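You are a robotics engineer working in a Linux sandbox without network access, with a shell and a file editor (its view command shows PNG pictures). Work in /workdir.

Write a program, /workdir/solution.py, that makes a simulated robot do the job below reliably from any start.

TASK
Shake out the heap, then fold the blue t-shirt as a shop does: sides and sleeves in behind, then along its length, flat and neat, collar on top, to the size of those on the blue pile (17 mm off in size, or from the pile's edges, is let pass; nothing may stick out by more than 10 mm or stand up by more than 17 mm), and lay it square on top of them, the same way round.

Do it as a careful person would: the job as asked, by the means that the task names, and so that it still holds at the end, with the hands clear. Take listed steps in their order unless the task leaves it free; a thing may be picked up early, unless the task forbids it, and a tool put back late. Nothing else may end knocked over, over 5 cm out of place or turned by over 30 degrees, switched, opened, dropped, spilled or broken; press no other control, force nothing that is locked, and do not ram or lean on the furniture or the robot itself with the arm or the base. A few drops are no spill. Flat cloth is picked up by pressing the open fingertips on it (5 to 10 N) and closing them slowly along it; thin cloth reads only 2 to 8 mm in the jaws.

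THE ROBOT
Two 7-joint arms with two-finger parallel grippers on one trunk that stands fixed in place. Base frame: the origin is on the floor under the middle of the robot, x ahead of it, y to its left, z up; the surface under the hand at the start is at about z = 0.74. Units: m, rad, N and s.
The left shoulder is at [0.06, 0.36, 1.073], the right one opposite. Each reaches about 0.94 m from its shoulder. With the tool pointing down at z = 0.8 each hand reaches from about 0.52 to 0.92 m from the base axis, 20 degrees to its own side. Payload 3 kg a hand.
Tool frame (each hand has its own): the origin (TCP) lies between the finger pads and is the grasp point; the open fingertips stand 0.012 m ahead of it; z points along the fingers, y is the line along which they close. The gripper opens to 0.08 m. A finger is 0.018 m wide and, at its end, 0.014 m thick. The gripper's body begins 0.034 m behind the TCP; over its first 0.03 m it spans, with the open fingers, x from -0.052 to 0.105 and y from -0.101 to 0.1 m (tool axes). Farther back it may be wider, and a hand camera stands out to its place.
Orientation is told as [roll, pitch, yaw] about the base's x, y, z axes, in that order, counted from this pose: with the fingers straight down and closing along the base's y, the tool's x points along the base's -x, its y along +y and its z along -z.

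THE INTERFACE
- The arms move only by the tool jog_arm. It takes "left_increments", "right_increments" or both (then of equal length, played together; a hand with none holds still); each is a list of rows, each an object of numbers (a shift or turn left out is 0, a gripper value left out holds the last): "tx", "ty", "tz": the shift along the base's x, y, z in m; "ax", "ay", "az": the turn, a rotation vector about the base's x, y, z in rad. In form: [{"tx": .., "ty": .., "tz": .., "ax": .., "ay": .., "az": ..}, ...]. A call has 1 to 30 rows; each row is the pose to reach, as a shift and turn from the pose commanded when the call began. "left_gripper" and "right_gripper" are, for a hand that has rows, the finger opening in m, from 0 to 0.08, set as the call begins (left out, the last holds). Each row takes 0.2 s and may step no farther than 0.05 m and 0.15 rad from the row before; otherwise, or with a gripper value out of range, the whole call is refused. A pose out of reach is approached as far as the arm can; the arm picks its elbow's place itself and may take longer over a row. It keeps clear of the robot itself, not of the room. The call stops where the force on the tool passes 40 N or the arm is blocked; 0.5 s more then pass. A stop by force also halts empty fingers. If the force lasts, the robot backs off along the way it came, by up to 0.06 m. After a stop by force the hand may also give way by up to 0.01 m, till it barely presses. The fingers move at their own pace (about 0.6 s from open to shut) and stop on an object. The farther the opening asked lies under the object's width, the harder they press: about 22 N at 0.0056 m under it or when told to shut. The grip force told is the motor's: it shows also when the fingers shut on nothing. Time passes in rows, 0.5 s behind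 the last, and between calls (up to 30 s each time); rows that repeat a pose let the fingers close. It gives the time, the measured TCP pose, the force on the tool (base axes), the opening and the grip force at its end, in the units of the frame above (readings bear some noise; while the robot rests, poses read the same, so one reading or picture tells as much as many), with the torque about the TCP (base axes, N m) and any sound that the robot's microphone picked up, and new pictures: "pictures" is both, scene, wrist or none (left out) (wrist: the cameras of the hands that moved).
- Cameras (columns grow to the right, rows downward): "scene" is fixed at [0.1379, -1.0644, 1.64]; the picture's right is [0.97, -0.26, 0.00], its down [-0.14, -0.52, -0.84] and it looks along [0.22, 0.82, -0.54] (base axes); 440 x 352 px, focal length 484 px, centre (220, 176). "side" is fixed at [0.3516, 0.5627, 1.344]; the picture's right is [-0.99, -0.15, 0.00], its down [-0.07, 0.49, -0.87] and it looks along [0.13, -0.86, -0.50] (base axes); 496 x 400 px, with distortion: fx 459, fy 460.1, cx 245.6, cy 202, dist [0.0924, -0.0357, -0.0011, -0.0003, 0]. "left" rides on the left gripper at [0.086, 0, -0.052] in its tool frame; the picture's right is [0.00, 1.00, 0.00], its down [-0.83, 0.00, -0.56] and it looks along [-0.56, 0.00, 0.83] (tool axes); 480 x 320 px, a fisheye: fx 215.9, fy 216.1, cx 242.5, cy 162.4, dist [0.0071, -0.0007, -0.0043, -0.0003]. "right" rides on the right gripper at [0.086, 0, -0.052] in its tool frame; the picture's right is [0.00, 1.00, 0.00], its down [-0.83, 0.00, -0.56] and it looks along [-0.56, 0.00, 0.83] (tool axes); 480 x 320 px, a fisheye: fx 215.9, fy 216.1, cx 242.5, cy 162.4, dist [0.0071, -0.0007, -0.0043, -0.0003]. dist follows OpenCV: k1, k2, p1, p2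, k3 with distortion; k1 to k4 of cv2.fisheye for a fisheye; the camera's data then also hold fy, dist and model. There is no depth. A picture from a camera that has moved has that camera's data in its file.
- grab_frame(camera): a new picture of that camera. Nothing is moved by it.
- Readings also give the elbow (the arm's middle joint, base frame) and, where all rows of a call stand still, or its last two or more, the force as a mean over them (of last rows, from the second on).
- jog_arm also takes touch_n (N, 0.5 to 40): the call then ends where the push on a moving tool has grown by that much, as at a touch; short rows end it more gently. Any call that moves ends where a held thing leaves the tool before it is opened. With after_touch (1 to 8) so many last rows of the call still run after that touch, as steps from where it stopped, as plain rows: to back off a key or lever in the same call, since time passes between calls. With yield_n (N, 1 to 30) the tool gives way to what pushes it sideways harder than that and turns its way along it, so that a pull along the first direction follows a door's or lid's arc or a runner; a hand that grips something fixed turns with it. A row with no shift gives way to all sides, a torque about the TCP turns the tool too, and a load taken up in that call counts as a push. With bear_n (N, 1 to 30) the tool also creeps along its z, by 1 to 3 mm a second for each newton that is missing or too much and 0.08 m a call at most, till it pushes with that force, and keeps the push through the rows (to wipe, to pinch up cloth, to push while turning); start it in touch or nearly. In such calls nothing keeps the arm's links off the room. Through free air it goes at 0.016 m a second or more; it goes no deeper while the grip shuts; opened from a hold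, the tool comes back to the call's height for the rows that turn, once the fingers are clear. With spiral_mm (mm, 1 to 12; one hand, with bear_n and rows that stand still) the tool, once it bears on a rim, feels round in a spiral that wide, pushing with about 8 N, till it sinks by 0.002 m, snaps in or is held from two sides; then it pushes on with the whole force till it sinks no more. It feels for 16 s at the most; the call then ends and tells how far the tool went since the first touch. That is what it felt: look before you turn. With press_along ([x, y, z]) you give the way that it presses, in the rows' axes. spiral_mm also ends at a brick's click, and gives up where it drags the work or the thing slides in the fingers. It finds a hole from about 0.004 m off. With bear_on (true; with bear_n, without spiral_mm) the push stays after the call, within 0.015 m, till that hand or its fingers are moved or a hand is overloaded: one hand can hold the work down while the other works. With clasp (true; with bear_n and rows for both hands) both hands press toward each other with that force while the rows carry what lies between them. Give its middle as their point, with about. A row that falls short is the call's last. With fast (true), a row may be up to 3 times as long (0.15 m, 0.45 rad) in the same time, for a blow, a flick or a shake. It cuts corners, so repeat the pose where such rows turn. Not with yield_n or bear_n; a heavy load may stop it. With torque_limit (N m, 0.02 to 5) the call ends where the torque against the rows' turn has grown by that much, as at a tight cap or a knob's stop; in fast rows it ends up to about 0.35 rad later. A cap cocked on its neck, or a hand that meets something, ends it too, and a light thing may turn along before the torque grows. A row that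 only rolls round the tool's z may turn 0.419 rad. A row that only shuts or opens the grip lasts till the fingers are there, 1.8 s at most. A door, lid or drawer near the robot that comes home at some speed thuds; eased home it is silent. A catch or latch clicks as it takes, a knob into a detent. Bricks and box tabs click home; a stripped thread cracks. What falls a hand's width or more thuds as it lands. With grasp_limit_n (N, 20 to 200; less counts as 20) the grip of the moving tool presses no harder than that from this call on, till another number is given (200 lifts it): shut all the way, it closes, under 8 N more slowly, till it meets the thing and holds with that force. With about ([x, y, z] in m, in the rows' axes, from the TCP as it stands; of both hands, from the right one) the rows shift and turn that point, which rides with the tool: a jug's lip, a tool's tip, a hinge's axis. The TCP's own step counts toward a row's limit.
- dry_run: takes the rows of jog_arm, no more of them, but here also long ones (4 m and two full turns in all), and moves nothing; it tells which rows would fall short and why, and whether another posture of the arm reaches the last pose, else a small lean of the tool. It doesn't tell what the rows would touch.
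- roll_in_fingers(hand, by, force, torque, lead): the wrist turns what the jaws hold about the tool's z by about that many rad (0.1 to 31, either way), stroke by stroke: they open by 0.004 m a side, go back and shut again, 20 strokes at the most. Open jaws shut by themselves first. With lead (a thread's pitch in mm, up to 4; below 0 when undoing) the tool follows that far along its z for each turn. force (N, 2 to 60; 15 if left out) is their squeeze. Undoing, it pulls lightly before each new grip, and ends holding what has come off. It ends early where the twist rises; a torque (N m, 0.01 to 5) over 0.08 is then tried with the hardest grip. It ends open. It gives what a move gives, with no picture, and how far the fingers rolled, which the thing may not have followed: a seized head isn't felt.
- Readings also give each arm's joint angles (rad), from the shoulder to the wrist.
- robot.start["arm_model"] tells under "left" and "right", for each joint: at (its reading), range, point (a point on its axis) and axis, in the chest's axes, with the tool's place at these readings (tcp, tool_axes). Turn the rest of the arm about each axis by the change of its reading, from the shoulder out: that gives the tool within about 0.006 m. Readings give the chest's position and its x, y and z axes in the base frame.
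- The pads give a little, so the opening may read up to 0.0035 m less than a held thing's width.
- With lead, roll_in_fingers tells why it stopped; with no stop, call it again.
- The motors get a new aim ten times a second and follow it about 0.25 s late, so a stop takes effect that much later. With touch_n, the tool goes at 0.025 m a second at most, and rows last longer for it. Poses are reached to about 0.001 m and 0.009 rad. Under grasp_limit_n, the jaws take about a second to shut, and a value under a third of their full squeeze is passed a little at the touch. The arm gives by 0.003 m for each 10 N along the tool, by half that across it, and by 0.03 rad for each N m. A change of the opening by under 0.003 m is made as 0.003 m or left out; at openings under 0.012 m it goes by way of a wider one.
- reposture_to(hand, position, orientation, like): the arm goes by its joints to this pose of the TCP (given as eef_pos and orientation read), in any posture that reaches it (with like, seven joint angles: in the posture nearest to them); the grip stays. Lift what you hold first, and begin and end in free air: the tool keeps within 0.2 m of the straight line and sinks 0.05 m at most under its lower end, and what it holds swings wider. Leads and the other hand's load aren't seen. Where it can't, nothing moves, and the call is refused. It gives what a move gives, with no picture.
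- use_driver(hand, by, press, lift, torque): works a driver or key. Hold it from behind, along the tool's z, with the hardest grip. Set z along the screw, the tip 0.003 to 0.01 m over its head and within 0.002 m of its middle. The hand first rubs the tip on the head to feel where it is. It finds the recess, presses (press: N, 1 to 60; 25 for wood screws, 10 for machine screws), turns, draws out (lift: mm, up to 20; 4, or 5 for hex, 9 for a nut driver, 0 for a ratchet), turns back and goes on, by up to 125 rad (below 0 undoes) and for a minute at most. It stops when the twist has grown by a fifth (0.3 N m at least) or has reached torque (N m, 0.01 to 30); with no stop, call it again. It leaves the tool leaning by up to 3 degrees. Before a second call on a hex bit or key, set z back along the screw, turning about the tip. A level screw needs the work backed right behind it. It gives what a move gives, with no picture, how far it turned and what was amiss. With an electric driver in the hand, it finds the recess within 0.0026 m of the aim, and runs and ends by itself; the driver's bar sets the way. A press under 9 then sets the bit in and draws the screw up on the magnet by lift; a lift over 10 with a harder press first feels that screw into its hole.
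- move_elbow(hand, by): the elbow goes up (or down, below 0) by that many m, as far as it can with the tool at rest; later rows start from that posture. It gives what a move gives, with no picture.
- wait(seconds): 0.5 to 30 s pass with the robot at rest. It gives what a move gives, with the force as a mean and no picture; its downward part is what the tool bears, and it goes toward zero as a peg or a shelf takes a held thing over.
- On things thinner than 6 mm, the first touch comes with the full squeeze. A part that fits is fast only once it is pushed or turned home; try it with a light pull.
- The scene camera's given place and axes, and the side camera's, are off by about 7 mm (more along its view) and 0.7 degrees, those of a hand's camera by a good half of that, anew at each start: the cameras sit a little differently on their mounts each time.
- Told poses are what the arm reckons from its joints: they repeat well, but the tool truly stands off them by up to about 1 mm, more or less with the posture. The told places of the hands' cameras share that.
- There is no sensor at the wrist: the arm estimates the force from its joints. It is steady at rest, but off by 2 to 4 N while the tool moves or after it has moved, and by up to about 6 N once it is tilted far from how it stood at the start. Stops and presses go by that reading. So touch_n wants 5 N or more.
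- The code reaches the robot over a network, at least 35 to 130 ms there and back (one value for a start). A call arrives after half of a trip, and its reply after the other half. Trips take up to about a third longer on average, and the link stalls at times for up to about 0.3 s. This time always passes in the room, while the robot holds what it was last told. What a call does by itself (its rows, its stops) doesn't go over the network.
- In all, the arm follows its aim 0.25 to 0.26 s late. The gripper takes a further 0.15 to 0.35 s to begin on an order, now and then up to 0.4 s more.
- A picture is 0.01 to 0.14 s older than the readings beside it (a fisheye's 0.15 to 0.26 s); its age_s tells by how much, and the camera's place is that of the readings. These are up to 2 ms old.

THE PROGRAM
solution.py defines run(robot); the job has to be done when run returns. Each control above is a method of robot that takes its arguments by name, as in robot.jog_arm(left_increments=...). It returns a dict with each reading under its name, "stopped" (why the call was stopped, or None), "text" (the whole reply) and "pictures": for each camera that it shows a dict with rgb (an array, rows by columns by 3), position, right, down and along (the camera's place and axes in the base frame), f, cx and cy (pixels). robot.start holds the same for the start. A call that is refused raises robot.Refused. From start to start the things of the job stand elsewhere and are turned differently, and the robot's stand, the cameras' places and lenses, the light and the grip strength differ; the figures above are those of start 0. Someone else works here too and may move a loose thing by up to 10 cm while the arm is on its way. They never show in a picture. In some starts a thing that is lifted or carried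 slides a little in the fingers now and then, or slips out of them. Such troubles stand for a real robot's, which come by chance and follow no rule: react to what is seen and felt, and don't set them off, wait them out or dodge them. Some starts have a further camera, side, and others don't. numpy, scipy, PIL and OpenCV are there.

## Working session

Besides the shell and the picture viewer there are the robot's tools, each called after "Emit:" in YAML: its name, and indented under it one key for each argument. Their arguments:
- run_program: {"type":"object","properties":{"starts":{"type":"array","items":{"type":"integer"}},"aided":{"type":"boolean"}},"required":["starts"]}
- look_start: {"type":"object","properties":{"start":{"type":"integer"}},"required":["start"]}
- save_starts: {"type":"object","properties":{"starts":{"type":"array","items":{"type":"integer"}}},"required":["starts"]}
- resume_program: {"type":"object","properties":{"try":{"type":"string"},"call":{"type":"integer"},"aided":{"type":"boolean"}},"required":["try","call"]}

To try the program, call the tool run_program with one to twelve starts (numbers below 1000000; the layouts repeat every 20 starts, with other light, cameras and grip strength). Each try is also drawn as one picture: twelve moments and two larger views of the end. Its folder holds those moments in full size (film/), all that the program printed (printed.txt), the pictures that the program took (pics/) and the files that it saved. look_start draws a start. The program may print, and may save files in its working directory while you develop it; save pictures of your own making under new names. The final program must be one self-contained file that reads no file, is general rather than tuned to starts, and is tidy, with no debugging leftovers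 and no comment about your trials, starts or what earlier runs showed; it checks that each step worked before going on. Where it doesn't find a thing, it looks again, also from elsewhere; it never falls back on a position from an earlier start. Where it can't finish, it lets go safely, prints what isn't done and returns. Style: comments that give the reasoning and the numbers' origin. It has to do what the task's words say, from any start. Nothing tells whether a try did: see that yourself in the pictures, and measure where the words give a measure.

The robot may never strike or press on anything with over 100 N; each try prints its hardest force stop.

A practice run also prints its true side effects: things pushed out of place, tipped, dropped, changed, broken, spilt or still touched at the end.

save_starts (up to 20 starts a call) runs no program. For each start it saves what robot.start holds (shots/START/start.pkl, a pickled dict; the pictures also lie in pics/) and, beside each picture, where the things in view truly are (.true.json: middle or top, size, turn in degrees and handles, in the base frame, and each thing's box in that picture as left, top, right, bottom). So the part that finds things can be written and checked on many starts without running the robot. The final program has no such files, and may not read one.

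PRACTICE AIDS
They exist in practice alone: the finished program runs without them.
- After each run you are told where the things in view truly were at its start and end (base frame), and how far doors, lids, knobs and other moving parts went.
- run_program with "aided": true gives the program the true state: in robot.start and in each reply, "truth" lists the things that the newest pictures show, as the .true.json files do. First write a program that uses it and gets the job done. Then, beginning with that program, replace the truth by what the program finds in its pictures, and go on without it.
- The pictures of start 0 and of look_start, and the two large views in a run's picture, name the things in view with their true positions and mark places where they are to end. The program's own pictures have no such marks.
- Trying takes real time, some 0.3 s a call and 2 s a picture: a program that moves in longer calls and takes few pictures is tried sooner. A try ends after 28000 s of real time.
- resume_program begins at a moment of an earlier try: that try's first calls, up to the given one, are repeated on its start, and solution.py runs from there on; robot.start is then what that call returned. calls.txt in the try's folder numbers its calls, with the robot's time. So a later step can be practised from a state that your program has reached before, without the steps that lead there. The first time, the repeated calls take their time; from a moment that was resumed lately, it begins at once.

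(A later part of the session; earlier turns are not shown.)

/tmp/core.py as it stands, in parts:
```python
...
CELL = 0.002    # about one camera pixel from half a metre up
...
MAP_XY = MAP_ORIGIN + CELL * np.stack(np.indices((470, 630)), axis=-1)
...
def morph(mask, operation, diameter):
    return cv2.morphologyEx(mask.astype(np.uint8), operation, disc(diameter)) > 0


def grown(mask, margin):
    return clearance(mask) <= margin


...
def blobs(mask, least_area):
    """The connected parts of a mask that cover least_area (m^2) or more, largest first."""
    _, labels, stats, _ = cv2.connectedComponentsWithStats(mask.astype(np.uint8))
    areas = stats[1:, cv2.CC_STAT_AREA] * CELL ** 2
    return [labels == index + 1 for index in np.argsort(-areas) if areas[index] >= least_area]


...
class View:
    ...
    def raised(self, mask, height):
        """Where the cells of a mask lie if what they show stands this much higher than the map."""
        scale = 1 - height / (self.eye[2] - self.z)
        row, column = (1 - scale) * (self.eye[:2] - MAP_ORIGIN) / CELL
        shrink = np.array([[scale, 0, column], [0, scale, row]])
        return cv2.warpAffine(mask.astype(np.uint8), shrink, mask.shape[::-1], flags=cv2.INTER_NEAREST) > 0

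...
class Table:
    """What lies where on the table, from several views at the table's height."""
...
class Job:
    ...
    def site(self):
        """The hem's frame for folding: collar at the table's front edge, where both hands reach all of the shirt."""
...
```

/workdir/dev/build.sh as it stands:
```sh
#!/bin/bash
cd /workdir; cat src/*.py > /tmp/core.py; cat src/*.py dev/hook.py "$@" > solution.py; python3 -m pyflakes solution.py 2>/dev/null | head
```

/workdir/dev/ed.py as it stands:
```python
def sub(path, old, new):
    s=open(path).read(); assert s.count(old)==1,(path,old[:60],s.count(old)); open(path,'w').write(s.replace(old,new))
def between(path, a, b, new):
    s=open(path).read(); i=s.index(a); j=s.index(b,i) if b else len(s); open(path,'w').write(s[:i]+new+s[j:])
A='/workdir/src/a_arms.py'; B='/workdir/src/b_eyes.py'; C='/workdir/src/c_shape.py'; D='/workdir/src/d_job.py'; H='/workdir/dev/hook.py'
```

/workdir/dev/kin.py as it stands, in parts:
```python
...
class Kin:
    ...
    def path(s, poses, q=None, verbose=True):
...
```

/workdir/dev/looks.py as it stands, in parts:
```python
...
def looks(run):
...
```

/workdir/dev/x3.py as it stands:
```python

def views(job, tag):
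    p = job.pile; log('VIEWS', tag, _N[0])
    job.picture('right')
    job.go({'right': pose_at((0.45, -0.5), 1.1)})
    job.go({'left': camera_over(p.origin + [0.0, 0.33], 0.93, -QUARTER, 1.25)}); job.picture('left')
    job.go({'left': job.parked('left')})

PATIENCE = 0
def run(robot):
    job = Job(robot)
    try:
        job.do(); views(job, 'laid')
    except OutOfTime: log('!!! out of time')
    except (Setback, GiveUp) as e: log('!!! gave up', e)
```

View /workdir/view/m.png

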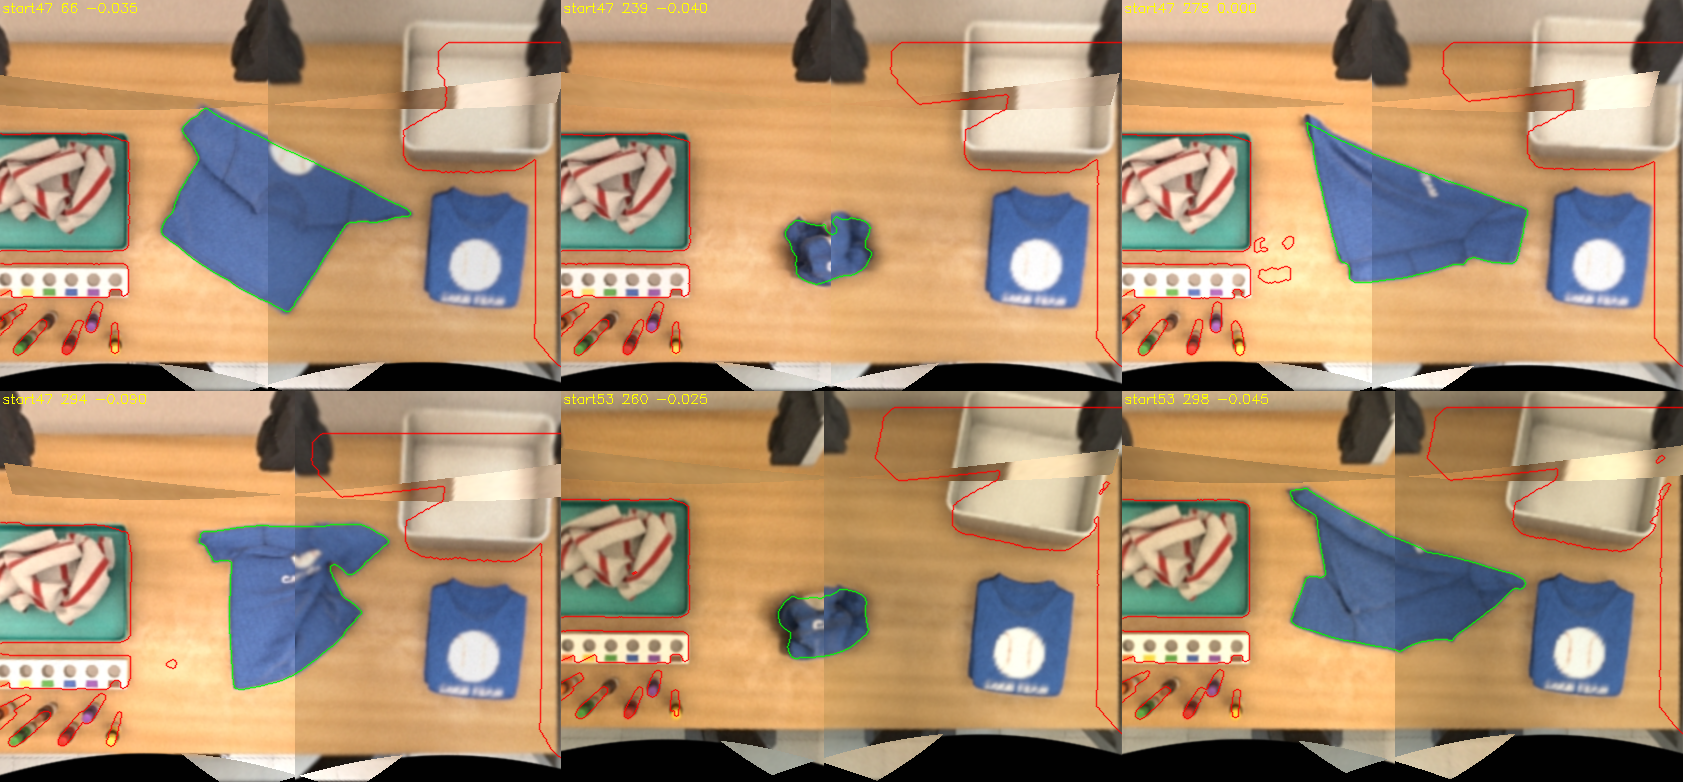

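```bash
cd /workdir && cat dev/looks.py dev/t_carve.py dev/t_site.py; cat dev/vis.py | head -30
```

```text
"""Rebuilds the views of each look from the saved pictures."""
import sys,glob,re,json; sys.path[:0]=['/tmp','/workdir/dev']
from dv import *
def looks(run):
    d='/workdir/runs/'+run; pics=[p for p in sorted(glob.glob(d+'/pics/*.png')) if not os.path.basename(p).startswith('000')]
    k=0; cur=[]; err=None; pile=None; T=None
    for l in open(d+'/log.txt'):
        if ' snap ' in l:
            hand=l.split()[2]; assert hand in pics[k],(l,pics[k])
            if 'picture<look' in l: cur.append((hand,pics[k]))
            k+=1
        elif 'TRUTH' in l:
            o=json.loads(l.split('TRUTH')[1])
            if o['name']=='blue t-shirt': T=o
        elif ' ERROR ' in l: err={h:np.array(e) for h,e in json.loads(l.split('ERROR')[1]).items()}
        elif ' PILE ' in l:
            pile=Pile.__new__(Pile); vars(pile).update({a:np.array(v) if isinstance(v,list) else v for a,v in json.loads(l.split('PILE')[1]).items()})
        elif l.startswith('=== look'):
            c=cur; yield int(l.split()[4]),(lambda z=TABLE+0.003,c=c:[View(load(p),err[h],z) for h,p in c]),pile,T; cur=[]
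from looks import *
import time
tiles=[]
for a in sys.argv[1:]:
    run,n=a.split(':'); T=None
    for k,(c,V,pile,_) in enumerate(looks(run)):
        V=V(); t=time.process_time(); T=Table(V,pile,T); t=time.process_time()-t
        if k in map(int,n.split(',')):
            near=np.argmin([np.abs(MAP_XY[...,1]-v.eye[1])+9*~v.seen+1e-3*i for i,v in enumerate(V)],axis=0)
            im=np.clip(np.take_along_axis(np.stack([v.colour for v in V]),near[None,...,None],0)[0],0,255)[...,::-1].copy()
            h=T.height; col=cv2.applyColorMap((np.clip(h/0.09,0,1)*255).astype(np.uint8),cv2.COLORMAP_JET); m=(h>0)&(h<1); im[m]=0.5*im[m]+0.5*col[m]
            im=im.astype(np.uint8)[::-1,::-1].copy(); cv2.putText(im,f'{run} {c} {t:.2f}s',(5,20),0,0.6,(0,255,255),2); tiles.append(cv2.resize(im,None,fx=0.78,fy=0.78,interpolation=cv2.INTER_AREA))
        if k>=max(map(int,n.split(','))): break
while len(tiles)%4: tiles.append(tiles[0]*0)
cv2.imwrite('/workdir/view/m.png',np.vstack([np.hstack(tiles[i:i+4]) for i in range(0,len(tiles),4)]))
from looks import *
import pickle
def first(run):
    d='/workdir/runs/'+run; L=open(d+'/log.txt').read()
    if ' ERROR ' not in L:
        pics=[p for p in sorted(glob.glob(d+'/pics/*.png')) if not os.path.basename(p).startswith('000')]; k=0; cur=[]
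        for l in L.split('\n'):
            if ' snap ' in l:
                if '<look' in l or ' look' in l: cur.append((l.split()[2],pics[k]))
                k+=1
            elif ' PILE' in l:
                pile=Pile.__new__(Pile); vars(pile).update({a:np.array(v) if isinstance(v,list) else v for a,v in json.loads(l.split('PILE')[1]).items()})
            elif l.startswith('=== look'):
                yield [View(load(p),np.zeros(6),TABLE+0.003) for h,p in cur],pile; cur=[]
    else:
        for c,V,pile,_ in looks(run): yield V(),pile
tiles=[]
for run in sys.argv[1:]:
    cf='/tmp/site_%s.pkl'%run
    if os.path.exists(cf): T,pile,im=pickle.load(open(cf,'rb'))
    else:
        T=None
        for k,(V,pile) in enumerate(first(run)):
            T=Table(V,pile,T)
            if k==1: break
        near=np.argmin([np.abs(MAP_XY[...,1]-v.eye[1])+9*~v.seen+1e-3*i for i,v in enumerate(V)],axis=0)
        im=np.clip(np.take_along_axis(np.stack([v.colour for v in V]),near[None,...,None],0)[0],0,255)[...,::-1].astype(np.uint8)
        pickle.dump((T,pile,im),open(cf,'wb'))
    J=Job.__new__(Job); J.table=T; J.pile=pile
    F=J.site(); shirt=polygon_mask(F.at(*SHIRT.T)); T.shirt=shirt; out=[]
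    for side in (-1,1):
        tip=cuff_tip(shirt,F,side); inward=-side*F.across
        for way in np.arange(0,0.13,0.008):
            if J.square_pinch(F,side,just_inside(shirt,tip)+way*inward) is not None: break
        c=hem_corner(shirt,F,side)
        for rad in np.arange(0.028,0.125,0.012):
            if J.square_pinch(F,side,just_inside(shirt,c,rad)) is not None: break
        pts=F.at(*(along_edges(HALF_SHIRT[:5])*[side,1]).T)
        out.append(f"{J.hand_for(F,side)[0]} cloth {sample(T.cloth_room,pts).min()*1000:4.0f} push {way*1000:3.0f} hemr {rad*1000:3.0f}")
    print(run,'y %.3f'%F.origin[1],*out,sep=' | ')
    im=im.copy(); h=T.height; m=(h>0)&(h<1); im[m]=0.6*im[m]+0.4*np.array([0,0,255]); im[shirt^morph(shirt,cv2.MORPH_ERODE,0.008)]=255
    im=im[::-1,::-1][60:420,30:530].copy(); cv2.putText(im,run,(5,20),0,0.7,(0,255,255),2); tiles.append(cv2.resize(im,None,fx=0.78,fy=0.78,interpolation=cv2.INTER_AREA))
while len(tiles)%5: tiles.append(tiles[0]*0)
cv2.imwrite('/workdir/view/m.png',np.vstack([np.hstack(tiles[i:i+5]) for i in range(0,len(tiles),5)]))
import json, numpy as np, cv2
def load(f):
    c = json.load(open(f[:-4] + '.json')); c = {k: (np.array(v) if isinstance(v, list) else v) for k, v in c.items()}
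    c['rgb'] = cv2.imread(f)[:, :, ::-1].copy(); return c
def project(c, P):
    d = np.asarray(P, float) - c['position']; x, y, z = d @ c['right'], d @ c['down'], d @ c['along']
    if c.get('model') == 'fisheye':
        r = np.hypot(x, y) + 1e-12; t = np.arctan2(r, z); k = c['dist']; t2 = t * t
        s = t * (1 + t2 * (k[0] + t2 * (k[1] + t2 * (k[2] + t2 * k[3])))) / r
        u, v = x * s, y * s
    else:
        u, v = x / z, y / z
        if 'dist' in c:
            k = c['dist']; r2 = u * u + v * v; f = 1 + k[0] * r2 + k[1] * r2 * r2; u, v = u * f, v * f
    return np.stack([c['f'] * u + c['cx'], c.get('fy', c['f']) * v + c['cy']], -1)
def ortho(c, z=0.744, xr=(0.25, 0.92), yr=(-0.55, 0.45), res=0.001, grid=True):
    xs = np.arange(xr[1], xr[0], -res); ys = np.arange(yr[1], yr[0], -res)
    X, Y = np.meshgrid(xs, ys, indexing='ij'); uv = project(c, np.stack([X, Y, np.full_like(X, z)], -1)).astype(np.float32)
    im = cv2.remap(c['rgb'], uv[..., 0], uv[..., 1], cv2.INTER_CUBIC)[:, :, ::-1].copy()
    if grid:
        for x in np.arange(np.ceil(xr[0] * 10) / 10, xr[1], 0.1):
            for y in np.arange(np.ceil(yr[0] * 10) / 10, yr[1], 0.1):
                cv2.drawMarker(im, (int(round((yr[1] - y) / res)), int(round((xr[1] - x) / res))), (0, 255, 255), cv2.MARKER_CROSS, 5)
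            cv2.putText(im, '%.1f' % x, (0, int((xr[1] - x) / res)), 0, 0.4, (0, 255, 255))
        for y in np.arange(np.ceil(yr[0] * 10) / 10, yr[1], 0.1): cv2.putText(im, '%.1f' % y, (int((yr[1] - y) / res), 10), 0, 0.4, (0, 255, 255))
    return im
```

```bash
cd /workdir && python3 - <<'E'
import sys; sys.path.insert(0,'dev')
from ed import *
between(B,"        # Nothing stands on a line of sight","        things, on_pile =",'''        # Nothing stands on a line of sight that ends on bare table or cloth; what such lines leave,
        # level by level, are the things. Each camera reports those on its own side, where they hide least.
        middle = np.mean([view.eye[1] for view in views])
        own = [view.seen & ~beyond & (np.sign(view.eye[1] - middle) * (MAP_XY[..., 1] - middle) > -0.01) for view in views]
        bare = [view.seen & morph(view.wood | grown(view.cloth, 0.006) | shadow, cv2.MORPH_CLOSE, 0.008)
                for view, shadow in zip(views, hidden)]
        levels = [~beyond & (earlier is None)]      # at first, what is not in view counts as taken
        for level in np.arange(0, self.TALL, 0.01):
            seen, free = (np.any([view.raised(mask, level) for view, mask in zip(views, masks)], axis=0)
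                          for masks in (own, bare))
            # Out of view, a level is like the one under it and a little wider, as a basket flares.
            levels.append(morph((seen | grown(levels[-1], CELL)) & ~free, cv2.MORPH_OPEN, 0.006))
        self.things = earlier.things & ~seen & ~np.any(bare, axis=0) if earlier else np.zeros_like(beyond)
        # A glint on the wood shows in one view only, so what it leaves does not reach down to the table.
        feet = np.any(levels[1:4], axis=0)
        for part in blobs(np.any(levels[1:], axis=0), 0):
            self.things |= part & feet[part].any()

''')
E
dev/build.sh dev/x3.py; cd dev; time python3 t_carve.py 034_start47:0,1,13,14,15,16 034_start53:0,15 034_start42:0,12 034_start59:0,13
```

```text
real	0m19.043s
user	0m23.404s
sys	0m1.642s
```

View /workdir/view/m.png

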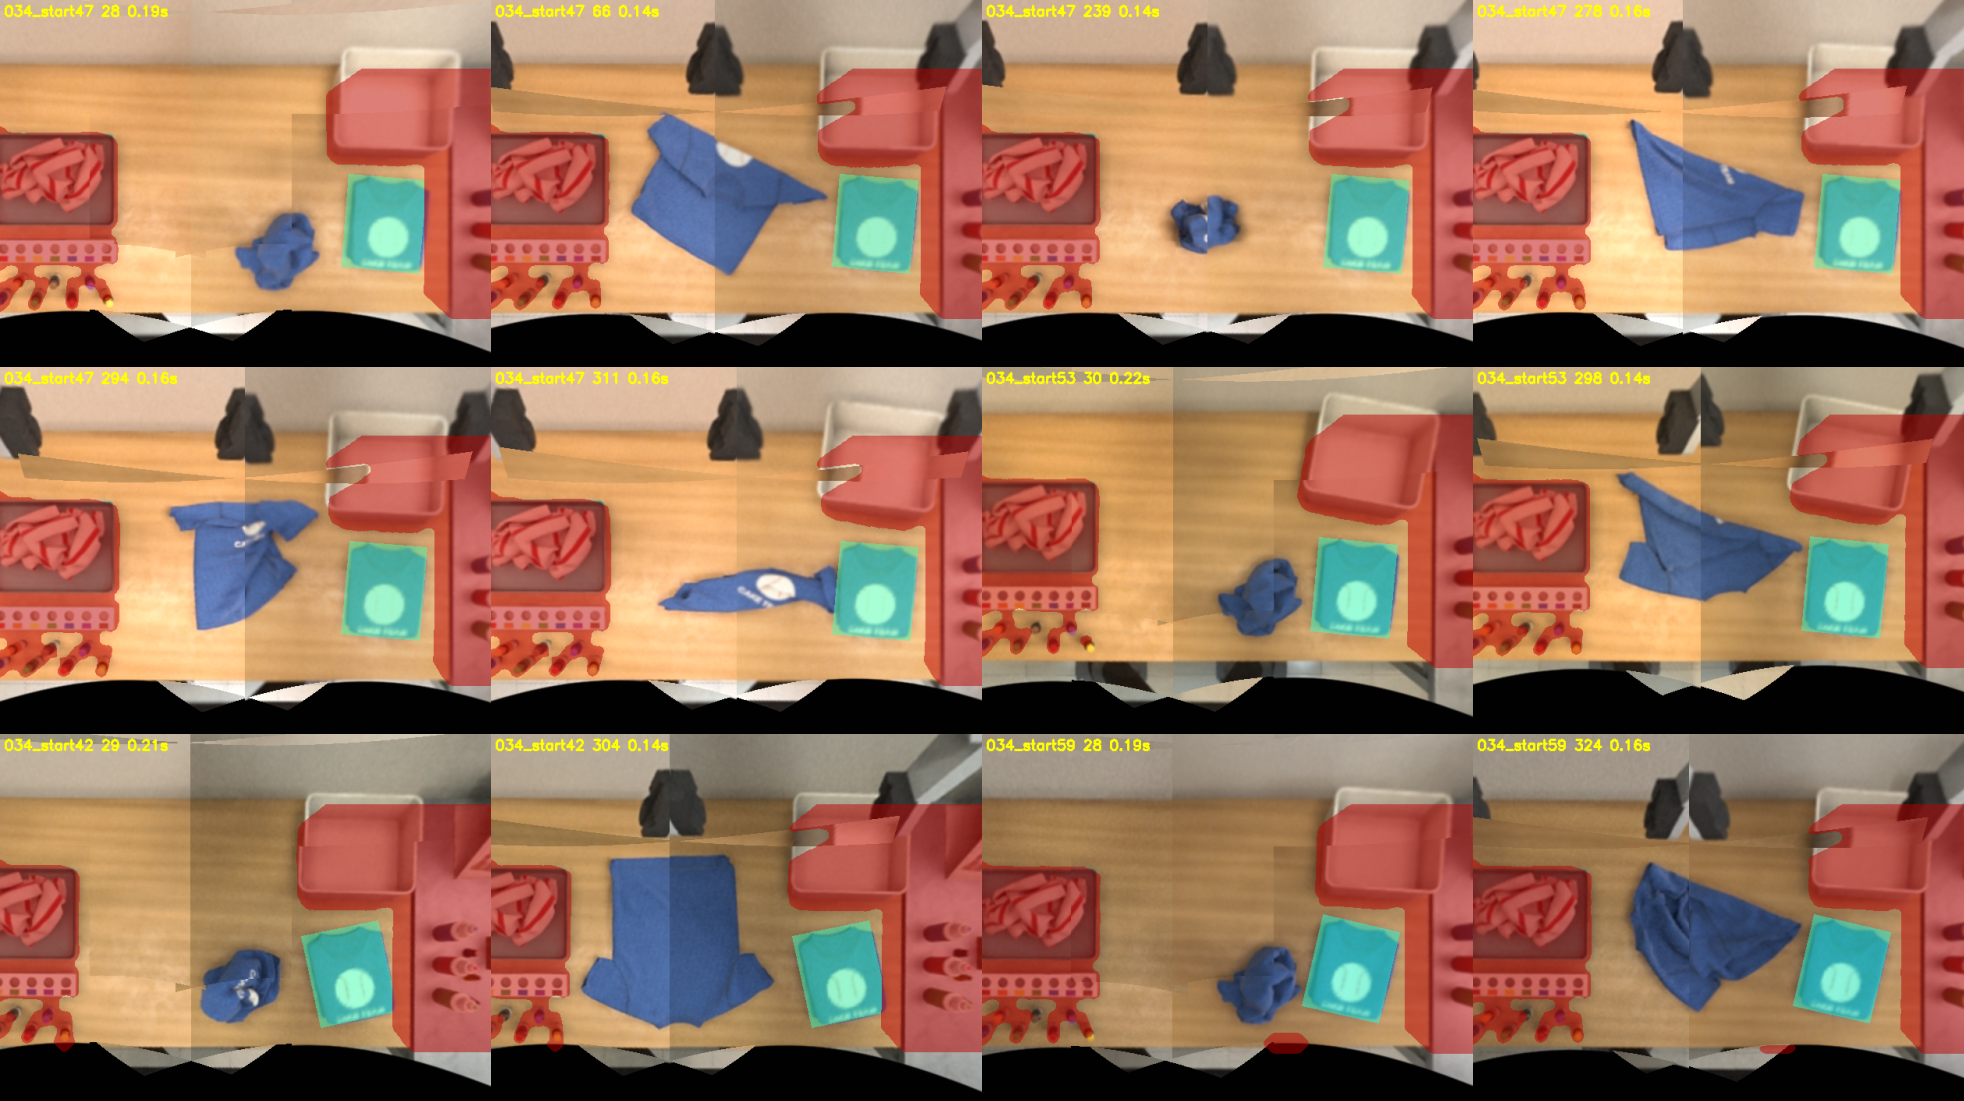

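```bash
cd /workdir && python3 - <<'E'
import sys; sys.path.insert(0,'dev')
from ed import *
sub(B,'''        self.things = earlier.things & ~seen & ~np.any(bare, axis=0) if earlier else np.zeros_like(beyond)
''','''        cleared = seen | np.any(np.logical_and(own, bare), axis=0)
        self.things = earlier.things & ~cleared if earlier else np.zeros_like(beyond)
''')
E
dev/build.sh dev/x3.py; cd dev; python3 t_carve.py 034_start47:1,13,15,16 034_start53:15 034_start42:18 034_start59:13 034_start50:4,11 034_start43:3,10 034_start44:5; cat > t_mid.py <<'E'
from looks import *
for run in sys.argv[1:]:
    T=None; out=[]
    for c,V,pile,_ in looks(run):
        T=Table(V(),pile,T); J=Job.__new__(Job); J.table=T; out.append(int(round(1000*J.site().origin[1])))
    print(run,out)
E
python3 t_mid.py 034_start{40,42,43,44,47,50,53,59}
```

```text
034_start40 [45, 45, 45, 45, 45, 45, 45, 45, 45, 45, 45, 45, 40]
034_start42 [50, 50, 50, 50, 50, 50, 50, 50, 50, 50, 50, 50, 50, 50, 50, 50, 50, 50, 50]
034_start43 [65, 65, 65, 65, 65, 65, 65, 65, 65, 65, 65]
034_start44 [60, 55, 55, 55, 55, 55, 55, 55, 55, 50]
034_start47 [-35, -35, -35, -35, -35, -35, -35, -35, -35, -35, -35, -35, -40, -35, -40, -40, -40, -40, -40]
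034_start50 [50, 50, 50, 50, 50, 50, 50, 50, 50, 50, 50, 45, 50, 50, 45, 45, 45, 50, 50]
034_start53 [-20, -25, -25, -25, -25, -25, -25, -25, -25, -25, -25, -25, -25, -25, -25, -25, -30, -35, -35, -35, -35, -30, -35, -35, -30, -30]
034_start59 [-35, -35, -35, -35, -35, -35, -35, -35, -35, -35, -35, -35, -35, -35]
```

View /workdir/view/m.png

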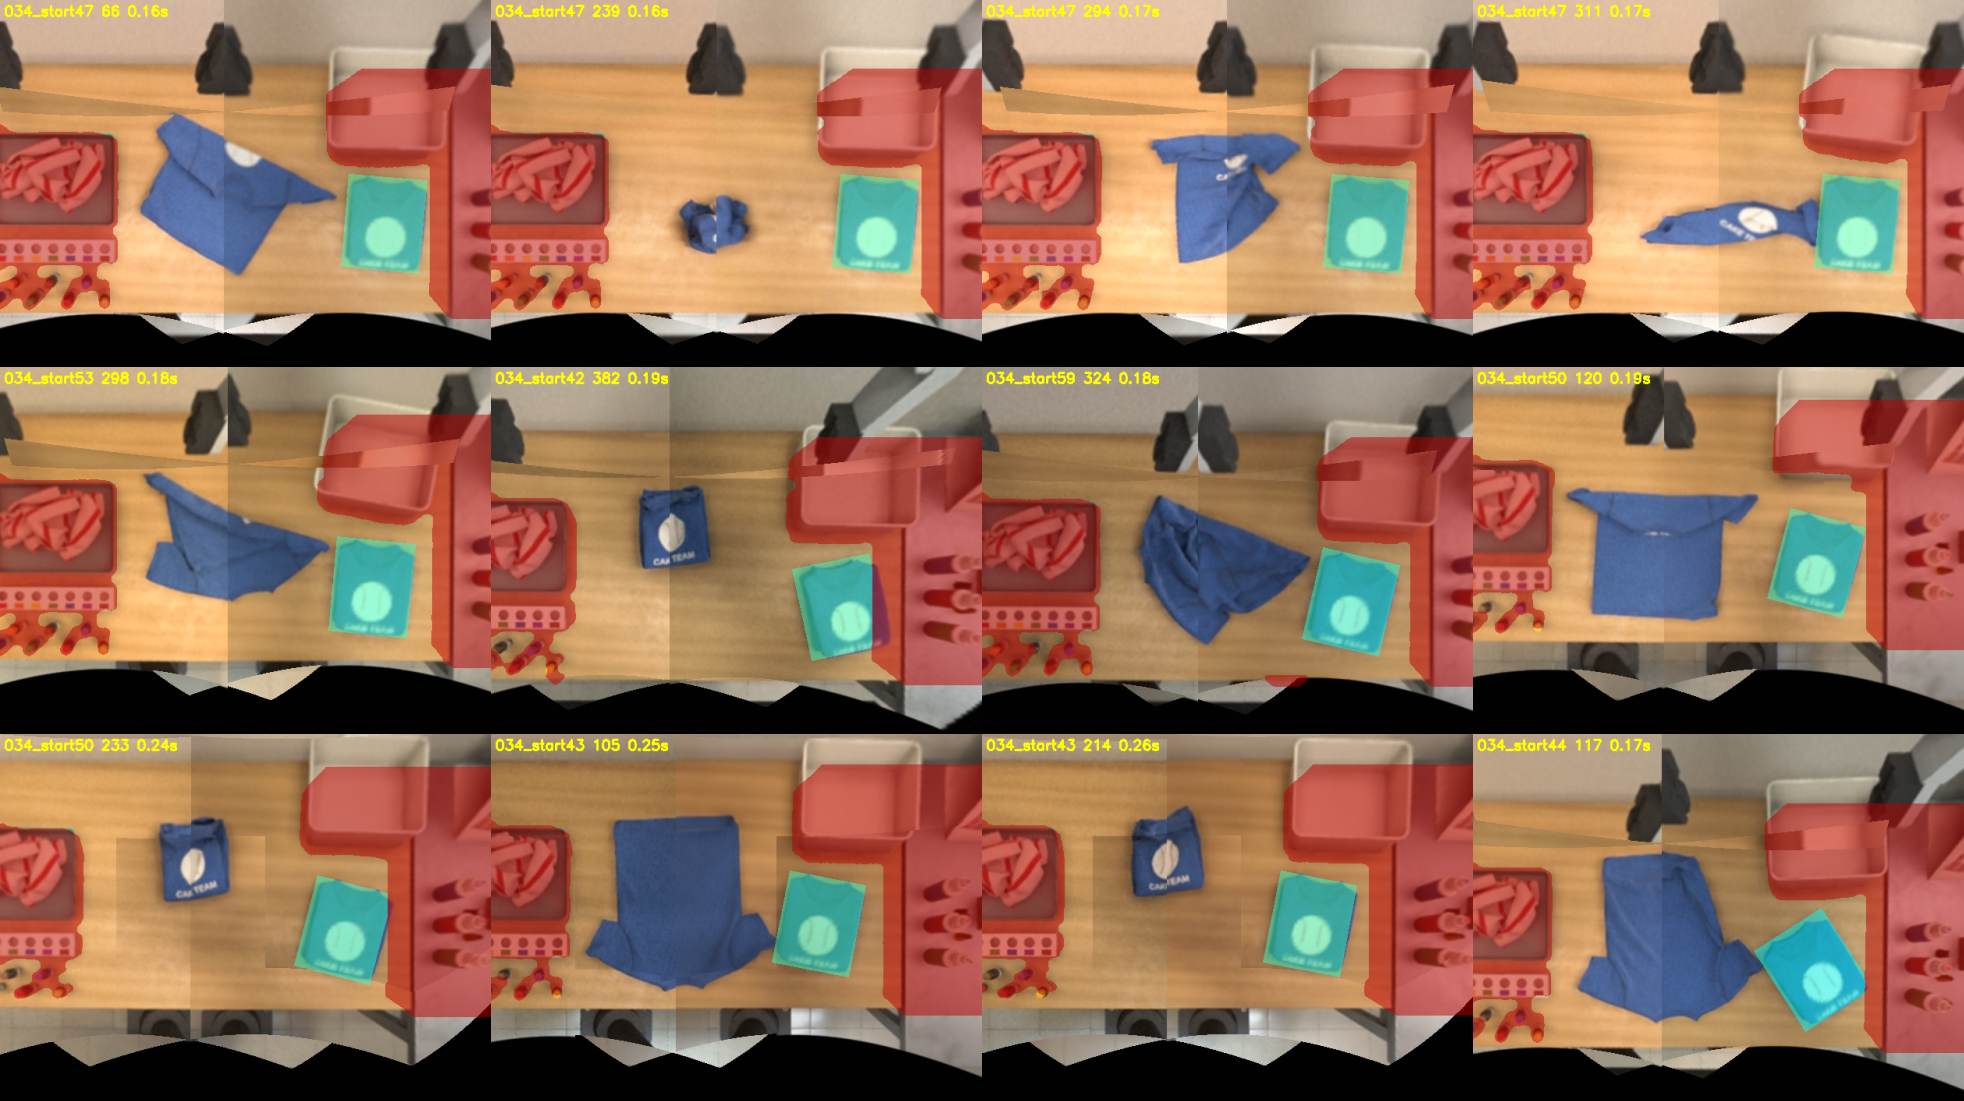

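```bash
cd /workdir && dev/build.sh dev/x3.py && python3 dev/fake.py 2>&1 | tail -4 | cut -c1-150; rm -rf /tmp/src_035; cp -r src /tmp/src_035
```

```text
    ONPILE [-83, 83, -102, 101]
VIEWS laid 283
[287] snap left picture<views
[288] go<views  t=408.0 real=13 L[0.45, 0.42, 1.08, 0.0, -0.0, 0.0] w=0.08 F=[0.0, 0.0, 0.0] 
```

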